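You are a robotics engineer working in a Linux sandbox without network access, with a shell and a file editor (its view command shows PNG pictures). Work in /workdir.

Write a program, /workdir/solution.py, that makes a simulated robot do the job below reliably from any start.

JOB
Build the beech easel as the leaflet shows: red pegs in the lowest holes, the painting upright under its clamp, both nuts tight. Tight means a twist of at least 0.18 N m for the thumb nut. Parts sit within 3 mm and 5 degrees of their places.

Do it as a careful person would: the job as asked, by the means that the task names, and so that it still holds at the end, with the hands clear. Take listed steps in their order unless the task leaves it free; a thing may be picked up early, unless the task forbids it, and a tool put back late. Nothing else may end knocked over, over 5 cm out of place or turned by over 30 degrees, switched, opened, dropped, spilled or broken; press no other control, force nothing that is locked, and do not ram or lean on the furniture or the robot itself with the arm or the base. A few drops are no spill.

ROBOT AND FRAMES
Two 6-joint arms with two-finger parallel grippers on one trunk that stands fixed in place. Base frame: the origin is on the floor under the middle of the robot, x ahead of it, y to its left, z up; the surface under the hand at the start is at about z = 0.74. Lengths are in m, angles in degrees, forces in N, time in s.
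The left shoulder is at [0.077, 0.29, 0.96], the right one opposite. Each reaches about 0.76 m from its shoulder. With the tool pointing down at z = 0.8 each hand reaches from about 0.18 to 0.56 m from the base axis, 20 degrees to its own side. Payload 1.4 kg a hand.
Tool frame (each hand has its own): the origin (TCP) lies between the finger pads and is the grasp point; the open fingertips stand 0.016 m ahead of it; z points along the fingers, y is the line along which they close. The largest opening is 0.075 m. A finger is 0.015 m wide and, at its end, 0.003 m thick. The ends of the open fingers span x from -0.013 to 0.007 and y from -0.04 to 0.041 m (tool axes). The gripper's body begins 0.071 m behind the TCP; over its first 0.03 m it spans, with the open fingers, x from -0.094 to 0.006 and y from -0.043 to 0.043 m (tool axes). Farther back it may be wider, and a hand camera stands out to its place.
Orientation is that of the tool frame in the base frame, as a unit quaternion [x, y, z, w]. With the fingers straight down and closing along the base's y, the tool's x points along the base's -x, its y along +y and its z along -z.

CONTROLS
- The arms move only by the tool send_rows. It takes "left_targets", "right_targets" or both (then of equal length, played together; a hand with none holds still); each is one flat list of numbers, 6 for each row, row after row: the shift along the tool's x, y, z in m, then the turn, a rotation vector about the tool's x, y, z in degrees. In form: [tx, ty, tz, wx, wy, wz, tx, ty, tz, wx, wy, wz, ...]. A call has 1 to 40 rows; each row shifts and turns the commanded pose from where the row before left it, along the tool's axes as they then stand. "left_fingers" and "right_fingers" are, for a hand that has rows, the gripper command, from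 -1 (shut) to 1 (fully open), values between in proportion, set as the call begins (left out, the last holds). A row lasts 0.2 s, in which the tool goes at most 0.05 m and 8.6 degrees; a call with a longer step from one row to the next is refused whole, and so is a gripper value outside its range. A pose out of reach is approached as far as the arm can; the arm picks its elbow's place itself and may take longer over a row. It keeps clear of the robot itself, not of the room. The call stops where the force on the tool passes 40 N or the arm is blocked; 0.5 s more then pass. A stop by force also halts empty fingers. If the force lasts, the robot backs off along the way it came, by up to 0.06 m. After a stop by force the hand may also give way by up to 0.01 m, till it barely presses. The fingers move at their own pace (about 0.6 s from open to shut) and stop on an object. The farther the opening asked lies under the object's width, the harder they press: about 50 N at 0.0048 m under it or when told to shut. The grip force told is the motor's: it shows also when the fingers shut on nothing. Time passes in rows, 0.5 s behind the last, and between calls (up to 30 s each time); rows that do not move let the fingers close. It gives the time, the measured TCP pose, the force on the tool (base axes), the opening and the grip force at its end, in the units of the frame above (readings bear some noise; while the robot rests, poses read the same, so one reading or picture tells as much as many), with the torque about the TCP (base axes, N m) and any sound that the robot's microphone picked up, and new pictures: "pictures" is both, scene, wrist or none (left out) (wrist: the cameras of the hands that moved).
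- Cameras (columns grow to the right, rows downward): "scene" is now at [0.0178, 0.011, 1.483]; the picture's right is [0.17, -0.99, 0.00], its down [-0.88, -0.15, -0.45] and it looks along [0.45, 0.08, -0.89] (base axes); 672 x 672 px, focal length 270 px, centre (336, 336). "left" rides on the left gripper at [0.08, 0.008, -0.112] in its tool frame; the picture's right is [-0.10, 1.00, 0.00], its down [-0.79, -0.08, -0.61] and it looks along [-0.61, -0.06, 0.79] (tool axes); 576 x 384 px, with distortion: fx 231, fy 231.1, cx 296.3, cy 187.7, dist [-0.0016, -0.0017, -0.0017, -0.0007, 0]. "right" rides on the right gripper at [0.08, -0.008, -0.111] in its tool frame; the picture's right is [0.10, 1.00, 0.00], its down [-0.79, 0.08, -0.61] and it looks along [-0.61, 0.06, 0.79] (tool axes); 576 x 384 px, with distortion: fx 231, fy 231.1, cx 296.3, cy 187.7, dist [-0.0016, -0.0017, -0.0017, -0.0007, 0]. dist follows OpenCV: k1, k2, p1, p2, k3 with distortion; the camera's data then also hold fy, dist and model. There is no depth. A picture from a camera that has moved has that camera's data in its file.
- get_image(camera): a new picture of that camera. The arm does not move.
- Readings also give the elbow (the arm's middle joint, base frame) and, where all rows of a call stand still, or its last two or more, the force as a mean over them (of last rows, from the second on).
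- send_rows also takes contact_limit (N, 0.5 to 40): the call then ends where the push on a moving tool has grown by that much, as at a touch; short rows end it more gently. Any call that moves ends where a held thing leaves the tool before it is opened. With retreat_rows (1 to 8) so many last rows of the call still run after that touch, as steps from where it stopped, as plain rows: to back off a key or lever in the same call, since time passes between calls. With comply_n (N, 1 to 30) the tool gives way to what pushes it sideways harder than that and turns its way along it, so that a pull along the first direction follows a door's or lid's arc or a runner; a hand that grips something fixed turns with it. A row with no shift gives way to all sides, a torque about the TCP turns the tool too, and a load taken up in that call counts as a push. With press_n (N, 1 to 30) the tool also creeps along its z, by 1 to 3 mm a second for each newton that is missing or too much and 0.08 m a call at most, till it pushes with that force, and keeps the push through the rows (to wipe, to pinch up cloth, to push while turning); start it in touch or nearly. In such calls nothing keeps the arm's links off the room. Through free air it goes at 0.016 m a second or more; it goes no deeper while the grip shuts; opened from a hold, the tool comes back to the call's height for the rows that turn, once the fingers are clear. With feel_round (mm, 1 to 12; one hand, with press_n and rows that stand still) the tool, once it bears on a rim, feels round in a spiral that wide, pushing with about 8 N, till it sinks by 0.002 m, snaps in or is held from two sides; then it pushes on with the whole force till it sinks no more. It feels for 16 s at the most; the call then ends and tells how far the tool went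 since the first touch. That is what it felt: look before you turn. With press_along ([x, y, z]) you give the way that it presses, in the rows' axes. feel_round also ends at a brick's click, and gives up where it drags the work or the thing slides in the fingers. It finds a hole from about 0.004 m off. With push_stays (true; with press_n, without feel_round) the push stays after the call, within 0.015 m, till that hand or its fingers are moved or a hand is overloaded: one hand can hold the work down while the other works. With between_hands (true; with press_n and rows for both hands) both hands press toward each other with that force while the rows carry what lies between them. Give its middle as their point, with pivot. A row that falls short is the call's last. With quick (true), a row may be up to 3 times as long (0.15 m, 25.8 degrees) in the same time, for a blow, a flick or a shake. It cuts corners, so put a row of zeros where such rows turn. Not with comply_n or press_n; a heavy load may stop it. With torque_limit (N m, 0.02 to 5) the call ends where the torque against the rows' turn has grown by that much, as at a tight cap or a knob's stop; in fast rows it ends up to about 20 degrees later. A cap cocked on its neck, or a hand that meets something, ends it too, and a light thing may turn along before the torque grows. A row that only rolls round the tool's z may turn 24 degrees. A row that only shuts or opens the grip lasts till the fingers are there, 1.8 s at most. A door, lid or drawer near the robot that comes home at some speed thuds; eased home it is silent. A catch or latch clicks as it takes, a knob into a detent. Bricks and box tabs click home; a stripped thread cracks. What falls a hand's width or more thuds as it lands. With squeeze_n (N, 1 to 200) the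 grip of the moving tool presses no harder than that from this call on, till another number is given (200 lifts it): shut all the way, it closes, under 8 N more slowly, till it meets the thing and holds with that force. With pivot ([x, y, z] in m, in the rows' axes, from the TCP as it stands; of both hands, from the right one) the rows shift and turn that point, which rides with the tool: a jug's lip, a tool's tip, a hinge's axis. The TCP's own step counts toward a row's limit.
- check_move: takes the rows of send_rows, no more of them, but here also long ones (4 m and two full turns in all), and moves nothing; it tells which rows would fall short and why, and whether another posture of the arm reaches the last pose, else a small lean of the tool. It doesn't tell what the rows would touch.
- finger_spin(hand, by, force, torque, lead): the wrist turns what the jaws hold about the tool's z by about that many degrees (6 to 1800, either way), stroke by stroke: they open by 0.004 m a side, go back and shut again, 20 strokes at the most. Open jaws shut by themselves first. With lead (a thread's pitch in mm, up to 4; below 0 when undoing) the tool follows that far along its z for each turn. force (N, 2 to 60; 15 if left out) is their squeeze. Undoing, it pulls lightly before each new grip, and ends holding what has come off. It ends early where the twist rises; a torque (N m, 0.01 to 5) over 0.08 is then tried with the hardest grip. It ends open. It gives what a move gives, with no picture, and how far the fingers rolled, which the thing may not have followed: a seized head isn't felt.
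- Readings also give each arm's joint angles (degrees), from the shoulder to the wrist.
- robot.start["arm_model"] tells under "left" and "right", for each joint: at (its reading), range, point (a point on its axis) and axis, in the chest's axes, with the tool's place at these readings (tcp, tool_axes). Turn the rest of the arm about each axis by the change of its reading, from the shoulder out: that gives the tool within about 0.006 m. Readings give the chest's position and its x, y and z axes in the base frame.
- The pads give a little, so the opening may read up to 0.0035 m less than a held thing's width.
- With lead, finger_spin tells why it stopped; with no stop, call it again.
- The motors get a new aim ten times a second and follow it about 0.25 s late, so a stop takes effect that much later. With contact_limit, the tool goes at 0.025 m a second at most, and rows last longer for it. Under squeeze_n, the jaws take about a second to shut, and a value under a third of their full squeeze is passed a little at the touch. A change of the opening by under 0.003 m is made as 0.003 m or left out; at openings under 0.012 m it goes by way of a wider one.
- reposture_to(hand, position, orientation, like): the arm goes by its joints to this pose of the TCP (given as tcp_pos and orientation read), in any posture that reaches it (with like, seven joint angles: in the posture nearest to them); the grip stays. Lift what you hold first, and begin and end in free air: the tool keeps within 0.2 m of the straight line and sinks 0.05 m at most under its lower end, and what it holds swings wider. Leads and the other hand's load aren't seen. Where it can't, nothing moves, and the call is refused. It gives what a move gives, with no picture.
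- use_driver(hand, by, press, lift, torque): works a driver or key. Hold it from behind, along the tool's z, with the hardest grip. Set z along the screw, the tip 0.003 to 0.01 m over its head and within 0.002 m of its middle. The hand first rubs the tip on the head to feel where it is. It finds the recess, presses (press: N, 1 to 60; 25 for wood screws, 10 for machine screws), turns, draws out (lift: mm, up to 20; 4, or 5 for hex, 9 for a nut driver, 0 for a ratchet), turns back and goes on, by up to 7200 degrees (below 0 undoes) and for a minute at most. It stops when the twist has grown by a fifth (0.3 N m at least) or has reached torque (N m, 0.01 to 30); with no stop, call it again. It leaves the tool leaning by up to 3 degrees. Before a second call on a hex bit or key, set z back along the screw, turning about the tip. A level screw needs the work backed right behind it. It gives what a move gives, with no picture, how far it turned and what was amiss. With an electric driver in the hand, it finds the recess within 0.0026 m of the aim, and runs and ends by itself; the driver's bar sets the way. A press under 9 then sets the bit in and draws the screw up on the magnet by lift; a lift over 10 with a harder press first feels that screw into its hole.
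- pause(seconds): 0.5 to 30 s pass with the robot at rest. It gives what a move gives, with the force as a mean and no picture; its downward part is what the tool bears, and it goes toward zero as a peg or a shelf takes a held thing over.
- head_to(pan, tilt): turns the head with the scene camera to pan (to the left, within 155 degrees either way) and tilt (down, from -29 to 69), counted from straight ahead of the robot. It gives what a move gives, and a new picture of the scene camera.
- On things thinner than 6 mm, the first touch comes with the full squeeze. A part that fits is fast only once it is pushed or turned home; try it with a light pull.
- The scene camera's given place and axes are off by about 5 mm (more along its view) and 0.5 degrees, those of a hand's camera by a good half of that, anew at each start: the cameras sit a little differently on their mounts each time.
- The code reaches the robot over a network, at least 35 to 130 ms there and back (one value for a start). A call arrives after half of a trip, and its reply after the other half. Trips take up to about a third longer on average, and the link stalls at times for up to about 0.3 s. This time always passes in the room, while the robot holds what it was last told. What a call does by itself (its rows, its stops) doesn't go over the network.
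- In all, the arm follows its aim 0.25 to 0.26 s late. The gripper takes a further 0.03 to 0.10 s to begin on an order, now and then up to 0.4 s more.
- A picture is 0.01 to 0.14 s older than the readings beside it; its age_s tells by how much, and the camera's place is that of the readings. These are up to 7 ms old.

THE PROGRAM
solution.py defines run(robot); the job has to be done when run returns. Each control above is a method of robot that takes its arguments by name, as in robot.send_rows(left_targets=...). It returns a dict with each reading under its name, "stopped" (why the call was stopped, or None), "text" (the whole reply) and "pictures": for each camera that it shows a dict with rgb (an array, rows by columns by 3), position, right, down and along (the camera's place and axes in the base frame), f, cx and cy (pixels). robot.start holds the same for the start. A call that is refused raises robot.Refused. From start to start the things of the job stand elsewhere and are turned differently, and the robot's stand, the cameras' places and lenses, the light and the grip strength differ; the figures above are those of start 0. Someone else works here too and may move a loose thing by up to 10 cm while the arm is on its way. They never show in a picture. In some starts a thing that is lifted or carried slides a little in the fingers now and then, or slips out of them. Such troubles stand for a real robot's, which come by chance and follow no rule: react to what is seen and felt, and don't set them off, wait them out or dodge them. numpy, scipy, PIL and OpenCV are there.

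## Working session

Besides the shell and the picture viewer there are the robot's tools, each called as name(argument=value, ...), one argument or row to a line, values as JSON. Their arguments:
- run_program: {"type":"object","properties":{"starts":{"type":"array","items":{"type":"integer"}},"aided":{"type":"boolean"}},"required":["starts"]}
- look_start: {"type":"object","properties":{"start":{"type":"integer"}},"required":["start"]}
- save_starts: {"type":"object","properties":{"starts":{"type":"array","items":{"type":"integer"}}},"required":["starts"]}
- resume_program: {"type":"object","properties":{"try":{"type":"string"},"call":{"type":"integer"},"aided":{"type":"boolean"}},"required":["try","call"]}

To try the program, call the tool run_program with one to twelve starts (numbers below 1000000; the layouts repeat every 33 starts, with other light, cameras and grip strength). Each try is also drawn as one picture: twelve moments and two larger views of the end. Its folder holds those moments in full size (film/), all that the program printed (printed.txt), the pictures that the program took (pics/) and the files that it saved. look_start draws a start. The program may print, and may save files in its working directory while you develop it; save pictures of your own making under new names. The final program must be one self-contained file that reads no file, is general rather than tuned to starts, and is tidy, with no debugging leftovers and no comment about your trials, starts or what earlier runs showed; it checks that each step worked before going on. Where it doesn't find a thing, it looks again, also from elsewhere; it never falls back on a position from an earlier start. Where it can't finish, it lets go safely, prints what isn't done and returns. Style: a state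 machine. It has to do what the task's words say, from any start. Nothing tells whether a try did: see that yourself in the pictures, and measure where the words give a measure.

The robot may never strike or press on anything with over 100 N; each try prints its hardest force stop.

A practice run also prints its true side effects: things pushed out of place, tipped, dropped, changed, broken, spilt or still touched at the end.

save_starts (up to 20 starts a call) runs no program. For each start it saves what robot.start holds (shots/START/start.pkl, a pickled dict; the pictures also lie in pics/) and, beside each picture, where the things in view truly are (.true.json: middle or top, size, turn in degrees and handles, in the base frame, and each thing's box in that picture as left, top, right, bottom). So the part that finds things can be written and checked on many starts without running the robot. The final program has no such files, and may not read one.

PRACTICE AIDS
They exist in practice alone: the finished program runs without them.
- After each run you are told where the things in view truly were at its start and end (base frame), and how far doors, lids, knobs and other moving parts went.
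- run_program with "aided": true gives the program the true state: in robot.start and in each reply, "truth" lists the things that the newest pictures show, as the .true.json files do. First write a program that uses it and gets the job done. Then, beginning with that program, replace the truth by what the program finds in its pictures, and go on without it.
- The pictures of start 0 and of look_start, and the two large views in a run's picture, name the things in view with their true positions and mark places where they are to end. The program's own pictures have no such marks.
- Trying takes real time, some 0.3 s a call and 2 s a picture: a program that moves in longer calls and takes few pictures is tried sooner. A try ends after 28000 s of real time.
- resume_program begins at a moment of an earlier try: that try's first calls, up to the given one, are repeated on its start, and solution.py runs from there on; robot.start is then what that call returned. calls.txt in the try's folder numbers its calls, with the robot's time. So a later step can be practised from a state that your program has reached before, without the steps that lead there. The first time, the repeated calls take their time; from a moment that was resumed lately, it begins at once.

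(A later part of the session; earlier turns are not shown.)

run_program(
  starts=[75,82,88,90,101,102,99,103,104,111,112,113],
  aided=true,
)

```text
start 75: the program ran to its end; ended at 2946 s after 1197 calls; force stops 0; side effects: none; picture: runs/053_start75/film.png
truly, at the start (base frame, m): easel sill middle [0.516, -0.137, 0.754], turned -114.0 degrees; easel foot middle [0.345, -0.133, 0.754], turned 2.0 degrees; easel foot middle [0.446, -0.337, 0.754], turned -90.0 degrees; dipper rail middle [0.266, -0.2, 0.754], turned 99.0 degrees; dipper cup middle [0.327, -0.469, 0.757], turned -23.0 degrees; easel upright middle [0.47, 0.027, 0.752], turned -80.0 degrees; ledge peg middle [0.28, -0.045, 0.748], turned -77.0 degrees; easel upright middle [0.456, 0.086, 0.752], turned -89.0 degrees; ledge peg middle [0.26, 0.09, 0.748], turned -112.0 degrees; easel ledge middle [0.455, -0.395, 0.751], turned 0.0 degrees; small canvas painting middle [0.539, 0.232, 0.79], turned -36.0 degrees; canvas clamp middle [0.462, -0.479, 0.751], turned -4.0 degrees; head rail middle [0.339, 0.21, 0.746], turned -171.0 degrees; thumb nut middle [0.42, -0.235, 0.749], turned 64.0 degrees; thumb nut middle [0.399, -0.569, 0.749], turned 10.0 degrees
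truly, at the end (base frame, m): easel sill middle [0.459, -0.164, 0.754], turned 142.0 degrees; easel foot middle [0.47, -0.24, 0.754], turned -38.0 degrees; easel foot middle [0.382, -0.171, 0.754], turned -38.0 degrees; dipper rail middle [0.374, -0.271, 0.757], turned -38.0 degrees; dipper cup middle [0.368, -0.278, 0.772], turned 118.0 degrees; easel upright middle [0.393, -0.158, 0.868], turned -38.0 degrees; easel ledge middle [0.43, -0.2, 0.809], turned -38.0 degrees; small canvas painting middle [0.423, -0.209, 0.863], turned -38.0 degrees; canvas clamp middle [0.43, -0.2, 0.918], turned -38.0 degrees; head rail middle [0.436, -0.192, 0.974], turned 142.0 degrees; thumb nut middle [0.48, -0.226, 0.989], turned -1.0 degrees; thumb nut middle [0.393, -0.158, 0.989], turned 180.0 degrees
Trouble: the right arm stopped: stopped in row 5 (right hand): the held thing left the tool; the commanded pose is now the measured one.
Trouble: the painting has shifted in the fingers.
Trouble: the painting has shifted in the fingers.
Done: the easel is built.
WALL 4066 cpu 389 {'call': 2248, 'pic': 1104}
VERDICT foot -1,0,0 | foot 0,0,0 | dipp -1,1,0 t2 | cup -2,0,0 t2 | upri 0,0,-1 | ledg -1,0,0 t2 | pain -1,1,-1 t2 | clam -1,0,0 t2 | head -1,0,0 | nut -1,0,-1 | nut 0,0,-1

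start 82: the program ran to its end; ended at 3084 s after 1221 calls; force stops 0; side effects: ea nut0 is still touched; picture: runs/053_start82/film.png
truly, at the start (base frame, m): easel sill middle [0.429, -0.157, 0.754], turned 89.0 degrees; easel foot middle [0.453, 0.017, 0.754], turned 102.0 degrees; easel foot middle [0.288, -0.007, 0.754], turned 173.0 degrees; dipper rail middle [0.529, -0.132, 0.754], turned 63.0 degrees; dipper cup middle [0.387, -0.347, 0.757], turned -132.0 degrees; easel upright middle [0.401, 0.144, 0.752], turned -92.0 degrees; ledge peg middle [0.229, 0.093, 0.748], turned -79.0 degrees; easel upright middle [0.396, 0.185, 0.752], turned -90.0 degrees; ledge peg middle [0.214, 0.151, 0.748], turned -112.0 degrees; easel ledge middle [0.303, -0.23, 0.751], turned -24.0 degrees; small canvas painting middle [0.331, 0.345, 0.79], turned -35.0 degrees; canvas clamp middle [0.528, -0.371, 0.751], turned 131.0 degrees; head rail middle [0.475, 0.247, 0.746], turned -11.0 degrees; thumb nut middle [0.188, -0.077, 0.749], turned 108.0 degrees; thumb nut middle [0.348, -0.055, 0.749], turned -59.0 degrees
truly, at the end (base frame, m): easel sill middle [0.469, -0.156, 0.754], turned -41.0 degrees; easel foot middle [0.393, -0.16, 0.754], turned -41.0 degrees; easel foot middle [0.477, -0.233, 0.754], turned -40.0 degrees; dipper rail middle [0.38, -0.26, 0.757], turned -41.0 degrees; dipper cup middle [0.256, -0.354, 0.757], turned 47.0 degrees; easel upright middle [0.488, -0.221, 0.869], turned -41.0 degrees; easel upright middle [0.404, -0.148, 0.869], turned -41.0 degrees; easel ledge middle [0.439, -0.192, 0.809], turned -41.0 degrees; small canvas painting middle [0.432, -0.202, 0.863], turned -41.0 degrees; canvas clamp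 middle [0.439, -0.192, 0.918], turned -41.0 degrees; head rail middle [0.446, -0.184, 0.974], turned 140.0 degrees; thumb nut middle [0.486, -0.223, 1.022], turned 84.0 degrees; thumb nut middle [0.403, -0.148, 0.989], turned 82.0 degrees; leaflet middle [0.72, -0.043, 0.873], turned -91.0 degrees
Trouble: there is no place to put the nut down.
Trouble: there is no place to put the nut down.
Trouble: there is no place to put the nut down.
Trouble: there is no place to put the nut down.
Trouble: there is no place to put the nut down.
Trouble: there is no place to put the nut down.
WALL 4273 cpu 540 {'call': 2111, 'pic': 1246}
VERDICT foot 1,0,0 | foot 1,0,0 | dipp 1,1,0 t2 | upri 1,0,1 | upri 2,0,1 | ledg 1,-1,0 | pain 2,-1,-1 | clam 1,-1,0 t3 | head 1,0,0 | nut 1,-3,32 | nut 1,-1,-1

start 88: the program ran to its end; ended at 3075 s after 1226 calls; force stops 0; side effects: none; picture: runs/053_start88/film.png
truly, at the start (base frame, m): easel sill middle [0.486, -0.075, 0.754], turned -50.0 degrees; easel foot middle [0.441, 0.065, 0.754], turned -86.0 degrees; easel foot middle [0.237, -0.22, 0.754], turned -81.0 degrees; dipper rail middle [0.214, -0.035, 0.754], turned 72.0 degrees; dipper cup middle [0.371, -0.01, 0.757], turned 141.0 degrees; easel upright middle [0.426, 0.122, 0.752], turned -88.0 degrees; ledge peg middle [0.258, 0.092, 0.748], turned -83.0 degrees; easel upright middle [0.462, 0.209, 0.752], turned -99.0 degrees; ledge peg middle [0.294, 0.178, 0.748], turned -113.0 degrees; easel ledge middle [0.441, -0.243, 0.751], turned -4.0 degrees; small canvas painting middle [0.467, 0.316, 0.79], turned -20.0 degrees; canvas clamp middle [0.535, -0.371, 0.751], turned 140.0 degrees; head rail middle [0.256, 0.327, 0.746], turned -71.0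 degrees; thumb nut middle [0.229, -0.386, 0.749], turned -172.0 degrees; thumb nut middle [0.199, -0.307, 0.749], turned -115.0 degrees; leaflet middle [0.702, -0.051, 0.873], turned -93.0 degrees
truly, at the end (base frame, m): easel sill middle [0.475, -0.162, 0.754], turned 139.0 degrees; easel foot middle [0.483, -0.238, 0.754], turned -41.0 degrees; easel foot middle [0.398, -0.166, 0.754], turned -41.0 degrees; dipper rail middle [0.386, -0.266, 0.757], turned -41.0 degrees; dipper cup middle [0.38, -0.272, 0.772], turned -124.0 degrees; easel upright middle [0.409, -0.153, 0.868], turned -41.0 degrees; ledge peg middle [0.403, -0.16, 0.79], turned -44.0 degrees; easel upright middle [0.494, -0.226, 0.868], turned -43.0 degrees; easel ledge middle [0.445, -0.197, 0.809], turned -41.0 degrees; small canvas painting middle [0.437, -0.207, 0.863], turned -41.0 degrees; canvas clamp middle [0.445, -0.196, 0.918], turned -41.0 degrees; head rail middle [0.452, -0.189, 0.974], turned -40.0 degrees; thumb nut middle [0.409, -0.153, 0.989], turned 165.0 degrees; thumb nut middle [0.494, -0.226, 0.989], turned -89.0 degrees
Done: the easel is built.
WALL 4259 cpu 461 {'call': 2300, 'pic': 1158}
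VERDICT foot 0,1,0 | foot 1,0,0 | dipp 1,1,0 t3 | cup 0,0,0 t3 | upri 0,0,-1 | peg 0,0,0 | upri 0,0,-1 | ledg 0,0,0 | pain 1,-1,-1 | clam 0,1,0 | head 0,1,0 | nut 0,0,-1 | nut 0,0,-1

start 90: the program ran to its end; ended at 3291 s after 1275 calls; force stops 0; side effects: none; picture: runs/053_start90/film.png
truly, at the start (base frame, m): easel sill middle [0.579, -0.109, 0.754], turned -62.0 degrees; easel foot middle [0.481, 0.131, 0.754], turned -91.0 degrees; easel foot middle [0.484, -0.449, 0.754], turned 71.0 degrees; dipper rail middle [0.314, 0.014, 0.754], turned -94.0 degrees; dipper cup middle [0.29, -0.237, 0.757], turned -132.0 degrees; easel upright middle [0.495, 0.19, 0.752], turned -88.0 degrees; ledge peg middle [0.354, 0.133, 0.748], turned -66.0 degrees; easel upright middle [0.55, 0.276, 0.752], turned -94.0 degrees; ledge peg middle [0.435, 0.064, 0.748], turned -62.0 degrees; easel ledge middle [0.551, -0.254, 0.751], turned -1.0 degrees; small canvas painting middle [0.518, 0.403, 0.79], turned -17.0 degrees; canvas clamp middle [0.424, -0.13, 0.751], turned -63.0 degrees; head rail middle [0.322, 0.31, 0.746], turned -43.0 degrees; thumb nut middle [0.667, -0.345, 0.749], turned 109.0 degrees; thumb nut middle [0.412, -0.33, 0.749], turned -62.0 degrees
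truly, at the end (base frame, m): easel sill middle [0.468, -0.175, 0.754], turned -39.0 degrees; easel foot middle [0.39, -0.182, 0.754], turned -39.0 degrees; easel foot middle [0.478, -0.251, 0.754], turned -39.0 degrees; dipper rail middle [0.381, -0.282, 0.757], turned -39.0 degrees; dipper cup middle [0.376, -0.289, 0.772], turned -53.0 degrees; easel upright middle [0.402, -0.169, 0.868], turned -39.0 degrees; easel upright middle [0.488, -0.238, 0.868], turned -39.0 degrees; easel ledge middle [0.438, -0.211, 0.809], turned -39.0 degrees; small canvas painting middle [0.43, -0.221, 0.863], turned -39.0 degrees; canvas clamp middle [0.439, -0.211, 0.918], turned -39.0 degrees; head rail middle [0.445, -0.203, 0.974], turned -38.0 degrees; thumb nut middle [0.488, -0.238, 0.989], turned 119.0 degrees; thumb nut middle [0.401, -0.169, 0.989], turned 63.0 degrees
Trouble: the upright has shifted in the fingers.
Done: the easel is built.
WALL 4757 cpu 464 {'call': 2567, 'pic': 1359}
VERDICT foot 0,-1,0 | foot 0,1,0 | dipp 0,0,0 t2 | cup 0,-1,0 t2 | upri 1,-1,-1 | upri -1,0,-1 | ledg -1,-1,0 t2 | pain -1,-2,-1 | clam 0,0,0 t3 | head 0,0,0 | nut -1,0,-1 | nut 0,-1,-1

start 101: the program ran to its end; ended at 2899 s after 849 calls; force stops 0; side effects: none; picture: runs/053_start101/film.png
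truly, at the start (base frame, m): easel sill middle [0.667, -0.086, 0.754], turned 103.0 degrees; easel foot middle [0.543, 0.064, 0.754], turned -77.0 degrees; easel foot middle [0.528, -0.103, 0.754], turned -16.0 degrees; dipper rail middle [0.415, -0.105, 0.754], turned -83.0 degrees; dipper cup middle [0.473, -0.386, 0.757], turned -108.0 degrees; easel upright middle [0.602, 0.128, 0.752], turned -87.0 degrees; ledge peg middle [0.407, 0.046, 0.748], turned -115.0 degrees; easel upright middle [0.536, 0.182, 0.752], turned -91.0 degrees; ledge peg middle [0.394, 0.095, 0.748], turned -66.0 degrees; easel ledge middle [0.481, -0.257, 0.751], turned -169.0 degrees; small canvas painting middle [0.653, 0.321, 0.79], turned -17.0 degrees; canvas clamp middle [0.59, -0.369, 0.751], turned 175.0 degrees; head rail middle [0.597, 0.244, 0.746], turned -174.0 degrees; thumb nut middle [0.398, -0.365, 0.749], turned 171.0 degrees; thumb nut middle [0.566, -0.456, 0.749], turned -68.0 degrees
truly, at the end (base frame, m): easel sill middle [0.499, -0.249, 0.754], turned 128.0 degrees; easel foot middle [0.492, -0.326, 0.754], turned -52.0 degrees; easel foot middle [0.422, -0.238, 0.754], turned -52.0 degrees; dipper rail middle [0.391, -0.334, 0.757], turned -52.0 degrees; dipper cup middle [0.381, -0.51, 0.757], turned -103.0 degrees; easel upright middle [0.436, -0.228, 0.868], turned -52.0 degrees; easel upright middle [0.505, -0.316, 0.868], turned -52.0 degrees; easel ledge middle [0.463, -0.278, 0.809], turned -52.0 degrees; small canvas painting middle [0.412, -0.323, 0.799], turned -52.0 degrees; canvas clamp middle [0.419, 0.283, 0.751], turned -121.0 degrees; head rail middle [0.597, 0.244, 0.746], turned -174.0 degrees; thumb nut middle [0.358, -0.437, 0.749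], turned 174.0 degrees; thumb nut middle [0.566, -0.456, 0.749], turned -68.0 degrees
Trouble: the painting is not to be seen.
Trouble: the painting is not to be seen.
Trouble: the painting is not to be seen.
Trouble: the painting is not to be seen.
Trouble: the painting is not to be seen.
Trouble: the painting is not to be seen.
WALL 3281 cpu 559 {'call': 1164, 'pic': 1181}
VERDICT foot 0,0,0 | foot 0,-1,0 | dipp 0,0,0 t3 | upri 1,0,-1 | upri 0,0,-1 | ledg 1,0,0 t2

start 102: the program ran to its end; ended at 4342 s after 1770 calls; force stops 0; side effects: none; picture: runs/053_start102/film.png
truly, at the start (base frame, m): easel sill middle [0.44, -0.037, 0.754], turned -166.0 degrees; easel foot middle [0.417, 0.198, 0.754], turned 78.0 degrees; easel foot middle [0.559, -0.313, 0.754], turned 145.0 degrees; dipper rail middle [0.359, 0.067, 0.754], turned 180.0 degrees; dipper cup middle [0.324, -0.288, 0.757], turned -111.0 degrees; easel upright middle [0.47, 0.133, 0.752], turned -91.0 degrees; ledge peg middle [0.25, 0.169, 0.748], turned -83.0 degrees; easel upright middle [0.528, 0.314, 0.752], turned -74.0 degrees; ledge peg middle [0.238, 0.206, 0.748], turned -86.0 degrees; easel ledge middle [0.434, -0.171, 0.751], turned 0.0 degrees; small canvas painting middle [0.44, 0.409, 0.79], turned -25.0 degrees; canvas clamp middle [0.431, -0.337, 0.751], turned -93.0 degrees; head rail middle [0.591, 0.497, 0.746], turned 162.0 degrees; thumb nut middle [0.261, -0.113, 0.749], turned -136.0 degrees; thumb nut middle [0.281, -0.232, 0.749], turned -82.0 degrees; leaflet middle [0.749, -0.033, 0.873], turned -89.0 degrees
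truly, at the end (base frame, m): easel sill middle [0.474, -0.091, 0.754], turned 155.0 degrees; easel foot middle [0.503, -0.163, 0.754], turned -25.0 degrees; easel foot middle [0.401, -0.115, 0.754], turned -25.0 degrees; dipper rail middle [0.417, -0.215, 0.757], turned -25.0 degrees; dipper cup middle [0.425, -0.164, 0.756], turned -106.0 degrees; easel upright middle [0.409, -0.1, 0.868], turned -25.0 degrees; ledge peg middle [0.401, -0.124, 0.786], turned -26.0 degrees; easel upright middle [0.51, -0.147, 0.868], turned -26.0 degrees; ledge peg middle [0.496, -0.169, 0.786], turned -23.0 degrees; easel ledge middle [0.455, -0.133, 0.805], turned -25.0 degrees; small canvas painting middle [0.458, -0.146, 0.859], turned -25.0 degrees; canvas clamp middle [0.455, -0.133, 0.914], turned -25.0 degrees; head rail middle [0.46, -0.123, 0.974], turned -25.0 degrees; thumb nut middle [0.51, -0.147, 0.989], turned -151.0 degrees; thumb nut middle [0.409, -0.1, 0.989], turned 44.0 degrees; brush tin middle [0.784, -0.509, 0.838], turned -90.0 degrees
Trouble: the right arm stopped: stopped in row 5 (right hand): the held thing left the tool; the commanded pose is now the measured one.
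Trouble: the right arm cannot reach there.
Trouble: the right arm stopped: stopped in row 5 (right hand): the held thing left the tool; the commanded pose is now the measured one.
Trouble: no way to take the cup.
CAP
WALL 6305 cpu 724 {'call': 3568, 'pic': 1648}
VERDICT foot 1,0,0 | foot 0,1,0 | dipp 1,1,0 t2 | upri 1,1,-1 | peg 4,-15,-4 | upri 0,1,-1 | peg -3,-16,-4 | ledg 1,0,-4 | pain 9,2,-5 | clam 1,0,-4 t3 | head 1,1,0 | nut 0,1,-1 | nut 1,1,-1

start 99: the program ran to its end; ended at 3110 s after 1190 calls; force stops 0; side effects: none; picture: runs/053_start99/film.png
truly, at the start (base frame, m): easel sill middle [0.465, -0.088, 0.754], turned 79.0 degrees; easel foot middle [0.364, 0.382, 0.754], turned -140.0 degrees; easel foot middle [0.373, -0.097, 0.754], turned -171.0 degrees; dipper rail middle [0.264, -0.058, 0.754], turned -69.0 degrees; dipper cup middle [0.3, -0.282, 0.757], turned -91.0 degrees; easel upright middle [0.495, 0.245, 0.752], turned -91.0 degrees; ledge peg middle [0.3, 0.157, 0.748], turned -100.0 degrees; easel upright middle [0.496, 0.285, 0.752], turned -90.0 degrees; ledge peg middle [0.343, 0.198, 0.748], turned -107.0 degrees; easel ledge middle [0.613, -0.152, 0.751], turned 174.0 degrees; small canvas painting middle [0.595, 0.383, 0.79], turned -51.0 degrees; canvas clamp middle [0.425, -0.281, 0.751], turned -1.0 degrees; head rail middle [0.471, 0.126, 0.746], turned 130.0 degrees; thumb nut middle [0.552, -0.073, 0.749], turned -55.0 degrees; thumb nut middle [0.545, -0.253, 0.749], turned -137.0 degrees
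truly, at the end (base frame, m): easel sill middle [0.459, -0.162, 0.754], turned -43.0 degrees; easel foot middle [0.464, -0.238, 0.754], turned -44.0 degrees; easel foot middle [0.381, -0.162, 0.754], turned -44.0 degrees; dipper rail middle [0.365, -0.261, 0.758], turned -43.0 degrees; dipper cup middle [0.359, -0.267, 0.772], turned 43.0 degrees; easel upright middle [0.393, -0.15, 0.868], turned -43.0 degrees; easel upright middle [0.475, -0.225, 0.868], turned -44.0 degrees; ledge peg middle [0.386, -0.157, 0.79], turned -46.0 degrees; easel ledge middle [0.427, -0.195, 0.809], turned -43.0 degrees; small canvas painting middle [0.418, -0.204, 0.863], turned -42.0 degrees; canvas clamp middle [0.427, -0.195, 0.918], turned -43.0 degrees; head rail middle [0.435, -0.187, 0.974], turned 138.0 degrees; thumb nut middle [0.475, -0.225, 0.989], turned -63.0 degrees; thumb nut middle [0.393, -0.15, 0.989], turned -162.0 degrees
Trouble: the painting has shifted in the fingers.
Done: the easel is built.
WALL 4192 cpu 401 {'call': 2294, 'pic': 1149}
VERDICT foot -1,1,0 | foot -1,0,0 | dipp -1,1,1 | cup -2,1,0 | upri 0,0,-1 | upri -1,1,-1 | peg -1,-1,0 | ledg -1,0,0 | pain -1,-1,-1 | clam -1,0,0 t2 | head -1,2,0 | nut -1,1,-1 | nut 0,0,-1

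start 103: the program ran to its end; ended at 3184 s after 1277 calls; force stops 0; side effects: none; picture: runs/053_start103/film.png
truly, at the start (base frame, m): easel sill middle [0.597, -0.085, 0.754], turned -110.0 degrees; easel foot middle [0.503, 0.067, 0.754], turned 100.0 degrees; easel foot middle [0.45, -0.229, 0.754], turned -124.0 degrees; dipper rail middle [0.303, -0.104, 0.754], turned -87.0 degrees; dipper cup middle [0.255, -0.224, 0.757], turned -88.0 degrees; easel upright middle [0.496, 0.135, 0.752], turned -93.0 degrees; ledge peg middle [0.302, 0.033, 0.748], turned -101.0 degrees; easel upright middle [0.53, 0.19, 0.752], turned -86.0 degrees; ledge peg middle [0.382, 0.057, 0.748], turned -86.0 degrees; easel ledge middle [0.582, -0.339, 0.751], turned 178.0 degrees; small canvas painting middle [0.549, 0.259, 0.79], turned -6.0 degrees; canvas clamp middle [0.44, -0.085, 0.751], turned -29.0 degrees; head rail middle [0.322, 0.274, 0.746], turned 110.0 degrees; thumb nut middle [0.386, -0.398, 0.749], turned 50.0 degrees; thumb nut middle [0.325, -0.365, 0.749], turned -4.0 degrees
truly, at the end (base frame, m): easel sill middle [0.468, -0.16, 0.754], turned 142.0 degrees; easel foot middle [0.48, -0.237, 0.754], turned -37.0 degrees; easel foot middle [0.392, -0.168, 0.754], turned -38.0 degrees; dipper rail middle [0.385, -0.269, 0.757], turned -38.0 degrees; dipper cup middle [0.38, -0.275, 0.772], turned -127.0 degrees; easel upright middle [0.49, -0.223, 0.868], turned -39.0 degrees; easel upright middle [0.403, -0.154, 0.868], turned -38.0 degrees; easel ledge middle [0.44, -0.197, 0.809], turned -38.0 degrees; small canvas painting middle [0.431, -0.205, 0.863], turned -38.0 degrees; canvas clamp middle [0.44, -0.197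, 0.918], turned -38.0 degrees; head rail middle [0.447, -0.189, 0.974], turned 142.0 degrees; thumb nut middle [0.403, -0.154, 0.989], turned -169.0 degrees; thumb nut middle [0.49, -0.223, 0.989], turned 111.0 degrees
Trouble: the right arm stopped: stopped in row 5 (right hand): the held thing left the tool; the commanded pose is now the measured one.
Done: the easel is built.
WALL 4630 cpu 487 {'call': 2587, 'pic': 1186}
VERDICT foot 1,0,0 | foot 1,0,0 | dipp 2,1,0 t2 | cup 1,1,0 t2 | upri 0,0,-1 | upri 1,1,-1 | ledg 1,0,0 t2 | pain -1,0,-1 t2 | clam 1,0,0 t3 | head 1,1,0 | nut 1,1,-1 | nut 0,0,-1

start 104: the program ran to its end; ended at 3293 s after 1323 calls; force stops 0; side effects: none; picture: runs/053_start104/film.png
truly, at the start (base frame, m): easel sill middle [0.407, -0.035, 0.754], turned 49.0 degrees; easel foot middle [0.387, 0.123, 0.754], turned -102.0 degrees; easel foot middle [0.558, 0.078, 0.754], turned -27.0 degrees; dipper rail middle [0.276, -0.018, 0.754], turned -94.0 degrees; dipper cup middle [0.353, -0.294, 0.757], turned -133.0 degrees; easel upright middle [0.468, 0.191, 0.752], turned -88.0 degrees; ledge peg middle [0.296, 0.23, 0.748], turned -74.0 degrees; easel upright middle [0.53, 0.232, 0.752], turned -90.0 degrees; ledge peg middle [0.261, 0.162, 0.748], turned -92.0 degrees; easel ledge middle [0.525, -0.239, 0.751], turned 19.0 degrees; small canvas painting middle [0.341, 0.348, 0.79], turned -8.0 degrees; canvas clamp middle [0.47, -0.402, 0.751], turned 25.0 degrees; head rail middle [0.563, 0.315, 0.746], turned 1.0 degrees; thumb nut middle [0.526, -0.101, 0.749], turned 2.0 degrees; thumb nut middle [0.383, -0.159, 0.749], turned -32.0 degrees
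truly, at the end (base frame, m): easel sill middle [0.456, -0.174, 0.754], turned -46.0 degrees; easel foot middle [0.379, -0.17, 0.754], turned -47.0 degrees; easel foot middle [0.457, -0.251, 0.754], turned -47.0 degrees; dipper rail middle [0.357, -0.268, 0.757], turned -46.0 degrees; dipper cup middle [0.351, -0.274, 0.772], turned -1.0 degrees; easel upright middle [0.392, -0.159, 0.868], turned -47.0 degrees; easel upright middle [0.469, -0.239, 0.868], turned -49.0 degrees; easel ledge middle [0.423, -0.206, 0.809], turned -46.0 degrees; small canvas painting middle [0.416, -0.215, 0.863], turned -46.0 degrees; canvas clamp middle [0.423, -0.206, 0.918], turned -46.0 degrees; head rail middle [0.431, -0.198, 0.974], turned -46.0 degrees; thumb nut middle [0.469, -0.239, 0.989], turned 18.0 degrees; thumb nut middle [0.392, -0.159, 0.989], turned 59.0 degrees
Done: the easel is built.
WALL 4668 cpu 457 {'call': 2558, 'pic': 1296}
VERDICT foot 0,1,0 | foot 0,1,0 | dipp -1,1,0 t2 | cup -1,1,0 t2 | upri 1,1,-1 | upri 0,0,-1 | ledg 0,0,0 | pain 2,1,-1 | clam 0,0,0 | head 0,2,0 | nut 0,0,-1 | nut 1,1,-1

start 111: the program ran to its end; ended at 3449 s after 1478 calls; force stops 0; side effects: none; picture: runs/053_start111/film.png
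truly, at the start (base frame, m): easel sill middle [0.561, 0.025, 0.754], turned -37.0 degrees; easel foot middle [0.378, 0.017, 0.754], turned -54.0 degrees; easel foot middle [0.428, -0.22, 0.754], turned -90.0 degrees; dipper rail middle [0.419, -0.146, 0.754], turned 170.0 degrees; dipper cup middle [0.274, -0.268, 0.757], turned -63.0 degrees; easel upright middle [0.498, 0.136, 0.752], turned -90.0 degrees; ledge peg middle [0.253, 0.092, 0.748], turned -69.0 degrees; easel upright middle [0.464, 0.175, 0.752], turned -92.0 degrees; ledge peg middle [0.279, 0.147, 0.748], turned -127.0 degrees; easel ledge middle [0.498, -0.301, 0.751], turned -14.0 degrees; small canvas painting middle [0.546, 0.339, 0.79], turned -13.0 degrees; canvas clamp middle [0.291, -0.421, 0.751], turned 155.0 degrees; head rail middle [0.393, 0.275, 0.746], turned -177.0 degrees; thumb nut middle [0.217, -0.261, 0.749], turned -99.0 degrees; thumb nut middle [0.556, -0.126, 0.749], turned 72.0 degrees
truly, at the end (base frame, m): easel sill middle [0.457, -0.162, 0.754], turned -39.0 degrees; easel foot middle [0.468, -0.238, 0.754], turned -39.0 degrees; easel foot middle [0.38, -0.168, 0.754], turned -39.0 degrees; dipper rail middle [0.372, -0.268, 0.757], turned -39.0 degrees; dipper cup middle [0.366, -0.275, 0.772], turned 62.0 degrees; easel upright middle [0.391, -0.154, 0.868], turned -39.0 degrees; easel upright middle [0.478, -0.225, 0.868], turned -41.0 degrees; easel ledge middle [0.429, -0.197, 0.809], turned -39.0 degrees; small canvas painting middle [0.422, -0.208, 0.863], turned -39.0 degrees; canvas clamp middle [0.428, -0.197, 0.918], turned -39.0 degrees; head rail middle [0.435, -0.19, 0.974], turned 141.0 degrees; thumb nut middle [0.478, -0.225, 0.989], turned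 -160.0 degrees; thumb nut middle [0.391, -0.154, 0.989], turned 83.0 degrees
Done: the easel is built.
WALL 4930 cpu 468 {'call': 2841, 'pic': 1277}
VERDICT foot 0,1,0 | foot 0,0,0 | dipp 1,2,0 t3 | cup 0,0,0 t3 | upri 0,1,-1 | upri 0,1,-1 | ledg 0,1,0 t2 | pain 2,0,-1 t2 | clam -1,1,0 t2 | head 1,1,0 | nut 0,1,-1 | nut 0,1,-1

start 112: the program ran to its end; ended at 4171 s after 1546 calls; force stops 0; side effects: none; picture: runs/053_start112/film.png
truly, at the start (base frame, m): easel sill middle [0.472, -0.164, 0.754], turned -1.0 degrees; easel foot middle [0.574, 0.042, 0.754], turned -90.0 degrees; easel foot middle [0.57, -0.034, 0.754], turned -107.0 degrees; dipper rail middle [0.321, -0.046, 0.754], turned 85.0 degrees; dipper cup middle [0.527, -0.285, 0.757], turned 164.0 degrees; easel upright middle [0.511, 0.13, 0.752], turned -83.0 degrees; ledge peg middle [0.342, 0.07, 0.748], turned -75.0 degrees; easel upright middle [0.486, 0.2, 0.752], turned -91.0 degrees; ledge peg middle [0.282, 0.128, 0.748], turned -73.0 degrees; easel ledge middle [0.358, -0.26, 0.751], turned 166.0 degrees; small canvas painting middle [0.537, 0.305, 0.79], turned -21.0 degrees; canvas clamp middle [0.643, -0.469, 0.751], turned 17.0 degrees; head rail middle [0.499, 0.242, 0.746], turned -2.0 degrees; thumb nut middle [0.282, -0.177, 0.749], turned 119.0 degrees; thumb nut middle [0.455, -0.056, 0.749], turned -89.0 degrees
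truly, at the end (base frame, m): easel sill middle [0.454, -0.176, 0.754], turned -37.0 degrees; easel foot middle [0.467, -0.251, 0.754], turned -38.0 degrees; easel foot middle [0.377, -0.184, 0.754], turned -38.0 degrees; dipper rail middle [0.371, -0.284, 0.758], turned -37.0 degrees; dipper cup middle [0.366, -0.292, 0.773], turned 68.0 degrees; easel upright middle [0.477, -0.237, 0.868], turned -39.0 degrees; easel upright middle [0.388, -0.171, 0.868], turned -37.0 degrees; easel ledge middle [0.426, -0.212, 0.809], turned -37.0 degrees; small canvas painting middle [0.431, -0.229, 0.863], turned -37.0 degrees; canvas clamp middle [0.426, -0.212, 0.918], turned -37.0 degrees; head rail middle [0.433, -0.204, 0.974], turned -37.0 degrees; thumb nut middle [0.477, -0.237, 0.989], turned 166.0 degrees; thumb nut middle [0.388, -0.171, 0.989], turned 4.0 degrees
Trouble: the right arm stopped: stopped in row 5 (right hand): the held thing left the tool; the commanded pose is now the measured one.
Trouble: the right arm stopped: stopped in row 9 (right hand): the held thing left the tool; the commanded pose is now the measured one.
Trouble: the left arm stopped: stopped in row 5 (left hand): the held thing left the tool; the commanded pose is now the measured one.
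Trouble: no way to take the cup.
Trouble: the right arm stopped: stopped in row 5 (right hand): the held thing left the tool; the commanded pose is now the measured one.
Not done: painting (may not be pushed home).
WALL 5594 cpu 635 {'call': 2964, 'pic': 1631}
VERDICT foot 0,1,0 | foot -1,1,0 | dipp -1,1,1 | cup 0,0,1 | upri -1,1,-1 | upri 0,1,-1 | ledg -1,1,0 | pain 14,2,-1 | clam -1,1,0 | head 0,1,0 | nut -1,1,-1 | nut 0,1,-1

start 113: the program ran to its end; ended at 1133 s after 460 calls; force stops 0; side effects: ea peg0 is still touched; picture: runs/053_start113/film.png
truly, at the start (base frame, m): easel sill middle [0.606, -0.098, 0.754], turned 32.0 degrees; easel foot middle [0.619, 0.054, 0.754], turned 63.0 degrees; easel foot middle [0.468, 0.021, 0.754], turned 3.0 degrees; dipper rail middle [0.311, -0.01, 0.754], turned -78.0 degrees; dipper cup middle [0.349, -0.26, 0.757], turned 177.0 degrees; easel upright middle [0.481, 0.19, 0.752], turned -89.0 degrees; ledge peg middle [0.412, 0.068, 0.748], turned -124.0 degrees; easel upright middle [0.522, 0.241, 0.752], turned -89.0 degrees; ledge peg middle [0.43, 0.144, 0.748], turned -75.0 degrees; easel ledge middle [0.494, -0.255, 0.751], turned -2.0 degrees; small canvas painting middle [0.428, 0.377, 0.79], turned -43.0 degrees; canvas clamp middle [0.518, -0.396, 0.751], turned -135.0 degrees; head rail middle [0.591, 0.315, 0.746], turned -169.0 degrees; thumb nut middle [0.298, -0.161, 0.749], turned -90.0 degrees; thumb nut middle [0.411, -0.102, 0.749], turned -2.0 degrees
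truly, at the end (base frame, m): easel sill middle [0.458, -0.175, 0.754], turned -39.0 degrees; easel foot middle [0.468, -0.251, 0.754], turned -40.0 degrees; easel foot middle [0.381, -0.18, 0.754], turned -40.0 degrees; dipper rail middle [0.371, -0.28, 0.758], turned -40.0 degrees; dipper cup middle [0.293, -0.357, 0.757], turned 176.0 degrees; easel upright middle [0.392, -0.167, 0.868], turned -40.0 degrees; ledge peg middle [0.414, 0.071, 0.786], turned -124.0 degrees; easel upright middle [0.479, -0.238, 0.868], turned -40.0 degrees; ledge peg middle [0.473, -0.246, 0.79], turned -36.0 degrees; easel ledge middle [0.397, -0.486, 0.751], turned -60.0 degrees; small canvas painting middle [0.428, 0.377, 0.79], turned -43.0 degrees; canvas clamp middle [0.518, -0.396, 0.751], turned -135.0 degrees; head rail middle [0.591, 0.315, 0.746], turned -169.0 degrees; thumb nut middle [0.298, -0.161, 0.749], turned -90.0 degrees; thumb nut middle [0.397, -0.017, 0.749], turned 163.0 degrees; leaflet middle [0.819, -0.02, 0.873], turned -90.0 degrees
Trouble: there is no place to put the peg down.
Trouble: there is no place to put the peg down.
Trouble: there is no place to put the peg down.
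Trouble: there is no place to put the peg down.
Trouble: there is no place to put the peg down.
Trouble: there is no place to put the peg down.
WALL 1596 cpu 186 {'call': 713, 'pic': 455}
VERDICT foot 0,1,0 | foot -1,1,0 | dipp -2,1,1 | upri 0,1,-1 | upri 0,1,-1 | peg 0,0,0
```

```bash
cd /workdir; for s in 113 82; do echo "== $s"; n=$(grep -n "Trouble" runs/053_start$s/out.txt | head -1 | cut -d: -f1); grep -n "Trouble" runs/053_start$s/out.txt | head -5; done; echo; n=$(grep -n "no place" runs/053_start113/out.txt | head -1 | cut -d: -f1); sed -n "$((n-32)),$((n+5))p" runs/053_start113/out.txt | cut -c1-220; n=$(grep -n "no place" runs/053_start82/out.txt | head -1 | cut -d: -f1); echo; sed -n "$((n-50)),$((n+3))p" runs/053_start82/out.txt | cut -c1-220
```

```text
== 113
412:Trouble: the right arm cannot bring the peg to its seat.
415:Trouble: there is no place to put the peg down.
418:Trouble: there is no place to put the peg down.
421:Trouble: there is no place to put the peg down.
424:Trouble: there is no place to put the peg down.
== 82
102:Trouble: the foot is not rightly between the fingers.
1134:Trouble: the nut does not go in.
1138:Trouble: there is no place to put the nut down.
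1141:Trouble: there is no place to put the nut down.
1144:Trouble: there is no place to put the nut down.

  look#411 upri:0.38 peg:0.48 pain:0.37 err [ 0.5 -0.2  0.1] sill [-3.  4.  0.]
  eye2#412  err [0.6 0.  0.1] sill [-3.  4.  0.]
   #412 r4 SEEN h=-0.3  at 1.2 0.3 0.1 / 0.7 -0.2 -0.5  F 1 -1 -1
#412 1037s release peg right seat 1
  look#415 peg:0.43 pain:0.39 err [ 1.2  0.2 -0.6] sill [-3.  4.  0.]
#415 1044s check peg right seat 1
  eye2#416 peg:0.73 err [ 1.2  0.2 -0.6] sill [-3.  4.  0.]
#416 1044s choose 
Right hand: haul the easel back.
#418 1057s approach dipper rail right seat 0
  look#419 dipp:0.74 cup:0.37 err [ 1.  -0.5 -0.7] sill [-3.  4.  0.]
  look#420 dipp:0.76 cup:0.36 err [ 1.  -0.5 -0.6] sill [-3.  4.  0.]
#420 1067s take dipper rail right seat 0
  settle 2.0 0.9 [-0.   0.8 -0.1 -0.1 -0.   0. ]
  settle 3.3 1.5 1.0 [ 0.4  0.5 -0.7  0.3 -0.  -0.2]
#425 1076s drag dipper rail right seat 0
  look#427 dipp:0.62 cup:0.36 err [ 1.3 -1.5 -1.6] sill [-2.  5.  0.]
#427 1080s release dipper rail right seat 0
  look#430 dipp:0.60 cup:0.36 err [ 1.  -1.5  0.3] sill [-2.  5.  0.]
#430 1086s check dipper rail right seat 0
#430 1086s choose 
Right hand: fit the peg.
#430 1086s approach peg right seat 0
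  look#434 peg:0.37 peg:0.70 err [-1.9 -0.2  0. ] sill [-2.  4.  0.]
  look#435 peg:0.68 clam:0.27 err [-1.9 -0.2  0. ] sill [-2.  4.  0.]
#435 1105s take peg right seat 0
  settle 4.4 1.4 2.6 0.7 [-0.1 -0.3 -0.1  0.4  0.5 -0.1]
  look#441 peg:0.73 err [ 2.9  0.4 -5.3] sill [-2.  4.  0.]
#441 1116s offer peg right seat 0
Trouble: the right arm cannot bring the peg to its seat.
#441 1116s recover peg right seat 0
#443 1118s put_down peg right seat 0
Trouble: there is no place to put the peg down.
#443 1118s recover peg right seat 0
#445 1120s put_down peg right seat 0
Trouble: there is no place to put the peg down.
#445 1120s recover peg right seat 0
#447 1122s put_down peg right seat 0

#1163 2991s offer nut right seat 1
#1163 2991s look_on nut right seat 1
  eye2#1164 upri:0.23 err [-0.8  3.2  0.3] sill [-12.  -4.  -0.]
#1164 2994s align nut right seat 1
  look#1166 upri:0.24 nut:0.35 err [-0.2  2.7 -0.4] sill [-12.  -4.  -0.]
  eye2#1167 upri:0.26 err [-0.1  2.7  0.6] sill [-12.  -4.  -0.]
#1167 2997s insert nut right seat 1
   #1169 r6 -1.2 0 12.2 / 0 0 0  at -1 -0 13.1 / 0 -0 -0.4  F 2 3 1
  look#1170 upri:0.26 nut:0.34 err [0.  3.3 0.2] sill [-12.  -4.  -0.]
  eye2#1171 upri:0.24 err [0.1 3.2 0.2] sill [-12.  -4.  -0.]
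   #1171 r6 -1.2 0 12.2 / 0 0 0  at -1.3 0 13.2 / 0.1 -0 -0.3  F 2 3 1
   #1172 r6 -1.2 0 4 / 0 0 0  at -0.2 0.6 10.6 / -0 0.1 -0.3  F -2 -1 -1
  look#1173 upri:0.21 nut:0.31 err [-0.2  2.2  0.3] sill [-11.  -5.  -0.]
  eye2#1174 upri:0.21 err [0.1 2.1 0.6] sill [-11.  -4.  -0.]
   #1174 r6 SEEN h=11.6  at 0.1 -0.2 11.6 / 0.3 -0 -0.1  F -1 -2 -1
#1174 3007s withdraw nut right seat 1
#1175 3010s offer nut right seat 1
#1175 3010s align nut right seat 1
  look#1177 upri:0.36 nut:0.32 err [-0.8  1.8 -0.1] sill [-11.  -4.  -0.]
  eye2#1178 upri:0.21 err [-0.8  1.9 -0. ] sill [-11.  -4.  -0.]
#1178 3013s insert nut right seat 1
   #1180 r7 0.6 -1 12.2 / 0 0 0  at 0.5 -0.9 12 / -0.1 1.4 -1.6  F 1 1 1
  look#1181 upri:0.37 nut:0.24 err [-0.5  1.7  0.8] sill [-11.  -4.  -0.]
  eye2#1182 upri:0.24 err [-0.5  1.8  0.8] sill [-11.  -4.  -0.]
   #1183 r7 0.6 -1 12.2 / 0 0 0  at 0.7 -1 11.7 / -0 1.2 -0.9  F 2 1 1
   #1184 r7 0.6 -1 4 / 0 0 0  at 1 -0.8 10.6 / -0.1 1.2 -0.9  F -3 -3 -0
  look#1185 upri:0.34 nut:0.29 err [-0.6  2.9  0.7] sill [-11.  -5.  -0.]
  eye2#1186 upri:0.28 err [-1.1  2.4  0.7] sill [-11.  -5.  -0.]
   #1186 r7 SEEN h=11.6  at 0.5 -1.9 11.6 / 0.2 1 -1  F -3 -4 -2
#1186 3024s withdraw nut right seat 1
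#1187 3028s offer nut right seat 1
#1187 3028s look_on nut right seat 1
  eye2#1188  err [-2.   2.7  1. ] sill [-11.  -5.  -0.]
#1188 3037s align nut right seat 1
  look#1190 upri:0.37 nut:0.29 err [-0.5  2.7  0.6] sill [-11.  -5.  -0.]
  eye2#1191  err [-0.5  2.6  0.6] sill [-11.  -5.  -0.]
#1191 3040s insert nut right seat 1
   #1195 r0 0 0 12.2 / 0 0 0  at -0.4 0.3 12.9 / 0.3 0.5 1.6  F 3 2 1
  look#1196 upri:0.31 nut:0.32 err [-0.4  2.4  0.7] sill [-11.  -5.  -0.]
  eye2#1197  err [-0.4  1.8  0.8] sill [-11.  -4.  -0.]
   #1197 r0 0 0 12.2 / 0 0 0  at -0.4 -0.4 12.8 / 0.3 0.6 1.7  F 3 2 1
   #1198 r0 0 0 4 / 0 0 0  at 0.2 -0.7 9.2 / 0 0.9 1.6  F -1 0 2
  look#1199 nut:0.49 err [-0.1  4.7 -2.1] sill [-11.  -6.  -0.]
  eye2#1200  err [-0.2  0.3  0.6] sill [-11.  -4.  -0.]
   #1200 r0 SEEN h=11.7  at -1 -5.7 11.7 / -24.7 6 2.9  F -1 -1 1
#1200 3053s withdraw nut right seat 1
Trouble: the nut does not go in.
#1201 3056s recover nut right seat 1
#1205 3069s put_down nut right seat 1
  look#1206 nut:0.55 err [ 0.3 -0.1  1.2] sill [-11.  -4.  -0.]
Trouble: there is no place to put the nut down.
#1206 3071s recover nut right seat 1
#1208 3074s put_down nut right seat 1
Trouble: there is no place to put the nut down.
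```

```bash
cd /workdir; n=$(grep -n "approach painting" runs/053_start101/out.txt | head -1 | cut -d: -f1); sed -n "$((n-2)),$((n+110))p" runs/053_start101/out.txt | cut -c1-200
```

```text
#571 1458s choose 
Left hand: move the painting.
#573 1471s approach painting left seat None
  look#575 pain:0.85 err [-2.9  2.3  0.2] sill [11. 13. -0.]
  look#576 pain:0.77 err [-2.9  2.3  0.2] sill [11. 13. -0.]
#576 1482s take painting left seat None
  settle 5.6 1.5 [ 0.2  0.9  0.8  0.5  0.5 -0.2]
  look#580 pain:0.71 err [-2.4  0.9  1.2] sill [11. 13. -0.]
#580 1491s lay painting left seat None
  look#581 pain:0.73 err [0.8 1.8 1.4] sill [11. 13. -0.]
#582 1505s release painting left seat None
  look#585 pain:0.71 err [-0.   0.3  0.1] sill [11. 13. -0.]
#585 1509s choose 
Right hand: fit the painting.
#586 1517s approach painting right seat 0
  look#589 pain:0.92 err [-0.1 -0.1  0.1] sill [11. 13. -0.]
  look#590 pain:0.80 err [-0.1 -0.2  0.2] sill [11. 13. -0.]
#590 1531s take painting right seat 0
  settle 3.9 1.1 [ 0.2  0.   1.   0.   0.5 -0.1]
  look#594 pain:0.74 err [-0.7 -0.1  1.3] sill [11. 13. -0.]
#594 1540s offer painting right seat 0
  look#596 pain:0.80 err [ 1.4 -0.6 -0.3] sill [11. 13. -0.]
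#596 1557s look_on painting right seat 0
  eye2#598 pain:0.46 err [ 1.1 -0.1  0. ] sill [11. 13. -0.]
#598 1569s align painting right seat 0
  look#600 upri:0.17 pain:0.41 err [ 0.7 -0.7  0.5] sill [11. 13. -0.]
  eye2#601 pain:0.69 err [ 0.7 -0.8  0.6] sill [11. 13. -0.]
#601 1574s insert painting right seat 0
   #602 r0 1.2 0 9.5 / 0 0 0  at 1.2 0.1 11 / 0.2 -0.5 -2.4  F 0 -0 0
  look#603 pain:0.79 err [ 0.6 -0.2  0.2] sill [11. 13. -0.]
  eye2#604 pain:0.72 err [ 0.6 -0.2  0.4] sill [11. 13. -0.]
   #604 r0 1.2 0 9.5 / 0 0 0  at 1 0.2 11.2 / 0.2 -0.4 -2.4  F 0 -0 0
   #605 r0 1.2 0 0 / 0 0 0  at -0.2 -3.7 -0.9 / -0.6 -0.3 -0.2  F 0 1 -0
  look#606 pain:0.54 err [ 0.2 -0.2  0.6] sill [10. 13. -0.]
  eye2#607 pain:0.53 err [ 0.3 -0.3  0.7] sill [10. 13. -0.]
   #607 r0 SEEN h=0.4  at -0.6 -2.7 0.1 / -0.6 -0.3 -0.3  F 0 1 -0
#607 1582s slide painting right seat 0
#607 1582s seat painting right seat 0
  look#608 pain:0.62 err [0.6 0.4 0.5] sill [11. 12. -0.]
  eye2#609 pain:0.53 err [0.7 0.2 0.6] sill [11. 13. -0.]
   #609 r0 SEEN h=0.3  at -0.7 -2.4 0.2 / 0.6 -0.1 -0.1  F -1 1 2
#609 1585s release painting right seat 0
  look#612 ledg:0.02 pain:0.34 err [-0.9  5.4  1. ] sill [10. 13. -0.]
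#612 1590s check painting right seat 0
  eye2#613 pain:0.33 err [-1.3  5.1  1.1] sill [11. 13. -0.]
#613 1590s retake painting right seat 0
  settle 2.6 1.5 1.3 0.8 [ 0.  -0.4  0.4  0.5 -0.  -0.1]
  settle 9.0 4.5 3.7 3.4 3.0 [-0.6  2.4  1.7  0.6 -0.2  0.1]
Trouble: the painting is not rightly between the fingers.
#622 1609s recover painting right seat 0
#629 1625s recheck painting right seat 0
  look#630 foot:0.03 dipp:0.03 ledg:0.06 pain:0.03 err [-3.8 56.2 65.4] sill [11. 12. -0.]
#630 1625s search 
  look#632 foot:0.00 dipp:0.32 ledg:0.34 
  find scene pain:LOST
  look#633 foot:0.37 foot:0.04 dipp:0.14 
  find right pain:LOST
  look#634 foot:0.00 foot:0.00 dipp:0.31 
  find right pain:LOST
  look#635 foot:0.02 foot:0.00 dipp:0.34 
  find right pain:LOST
  look#636 foot:0.13 dipp:0.30 
  find right pain:LOST
  look#637 sill:0.10 foot:0.01 foot:0.00 dipp:0.35 
  find right pain:LOST
  look#639  
  find right pain:LOST
  look#641 dipp:0.24 
  find left pain:LOST
  look#643 foot:0.00 
  find right pain:LOST
  look#645  
  find left pain:LOST
  look#646  
  find left pain:LOST
  look#647 dipp:0.20 
  find left pain:LOST
  look#648  
  find left pain:LOST
  look#649  
  find left pain:LOST
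  look#650  
  find left pain:LOST
  look#651  
  find left pain:LOST
  look#652  
  find left pain:LOST
Trouble: the painting is not to be seen.
#652 1765s recover 
#654 1768s search 
  look#656 foot:0.00 dipp:0.32 ledg:0.34 
  find scene pain:LOST
  look#657 foot:0.36 foot:0.04 dipp:0.14 
  find right pain:LOST
  look#658 foot:0.00 foot:0.00 dipp:0.30 
  find right pain:LOST
  look#659 foot:0.02 foot:0.00 dipp:0.32 
  find right pain:LOST
  look#660 foot:0.13 dipp:0.31 
  find right pain:LOST
  look#661 sill:0.06 foot:0.01 foot:0.00 dipp:0.36 
  find right pain:LOST
  look#663  
  find right pain:LOST
  look#666 dipp:0.25 
  find left pain:LOST
  look#668 foot:0.01 
  find right pain:LOST
  look#670  
  find left pain:LOST
  look#671  
  find left pain:LOST
  look#672 dipp:0.15 
```

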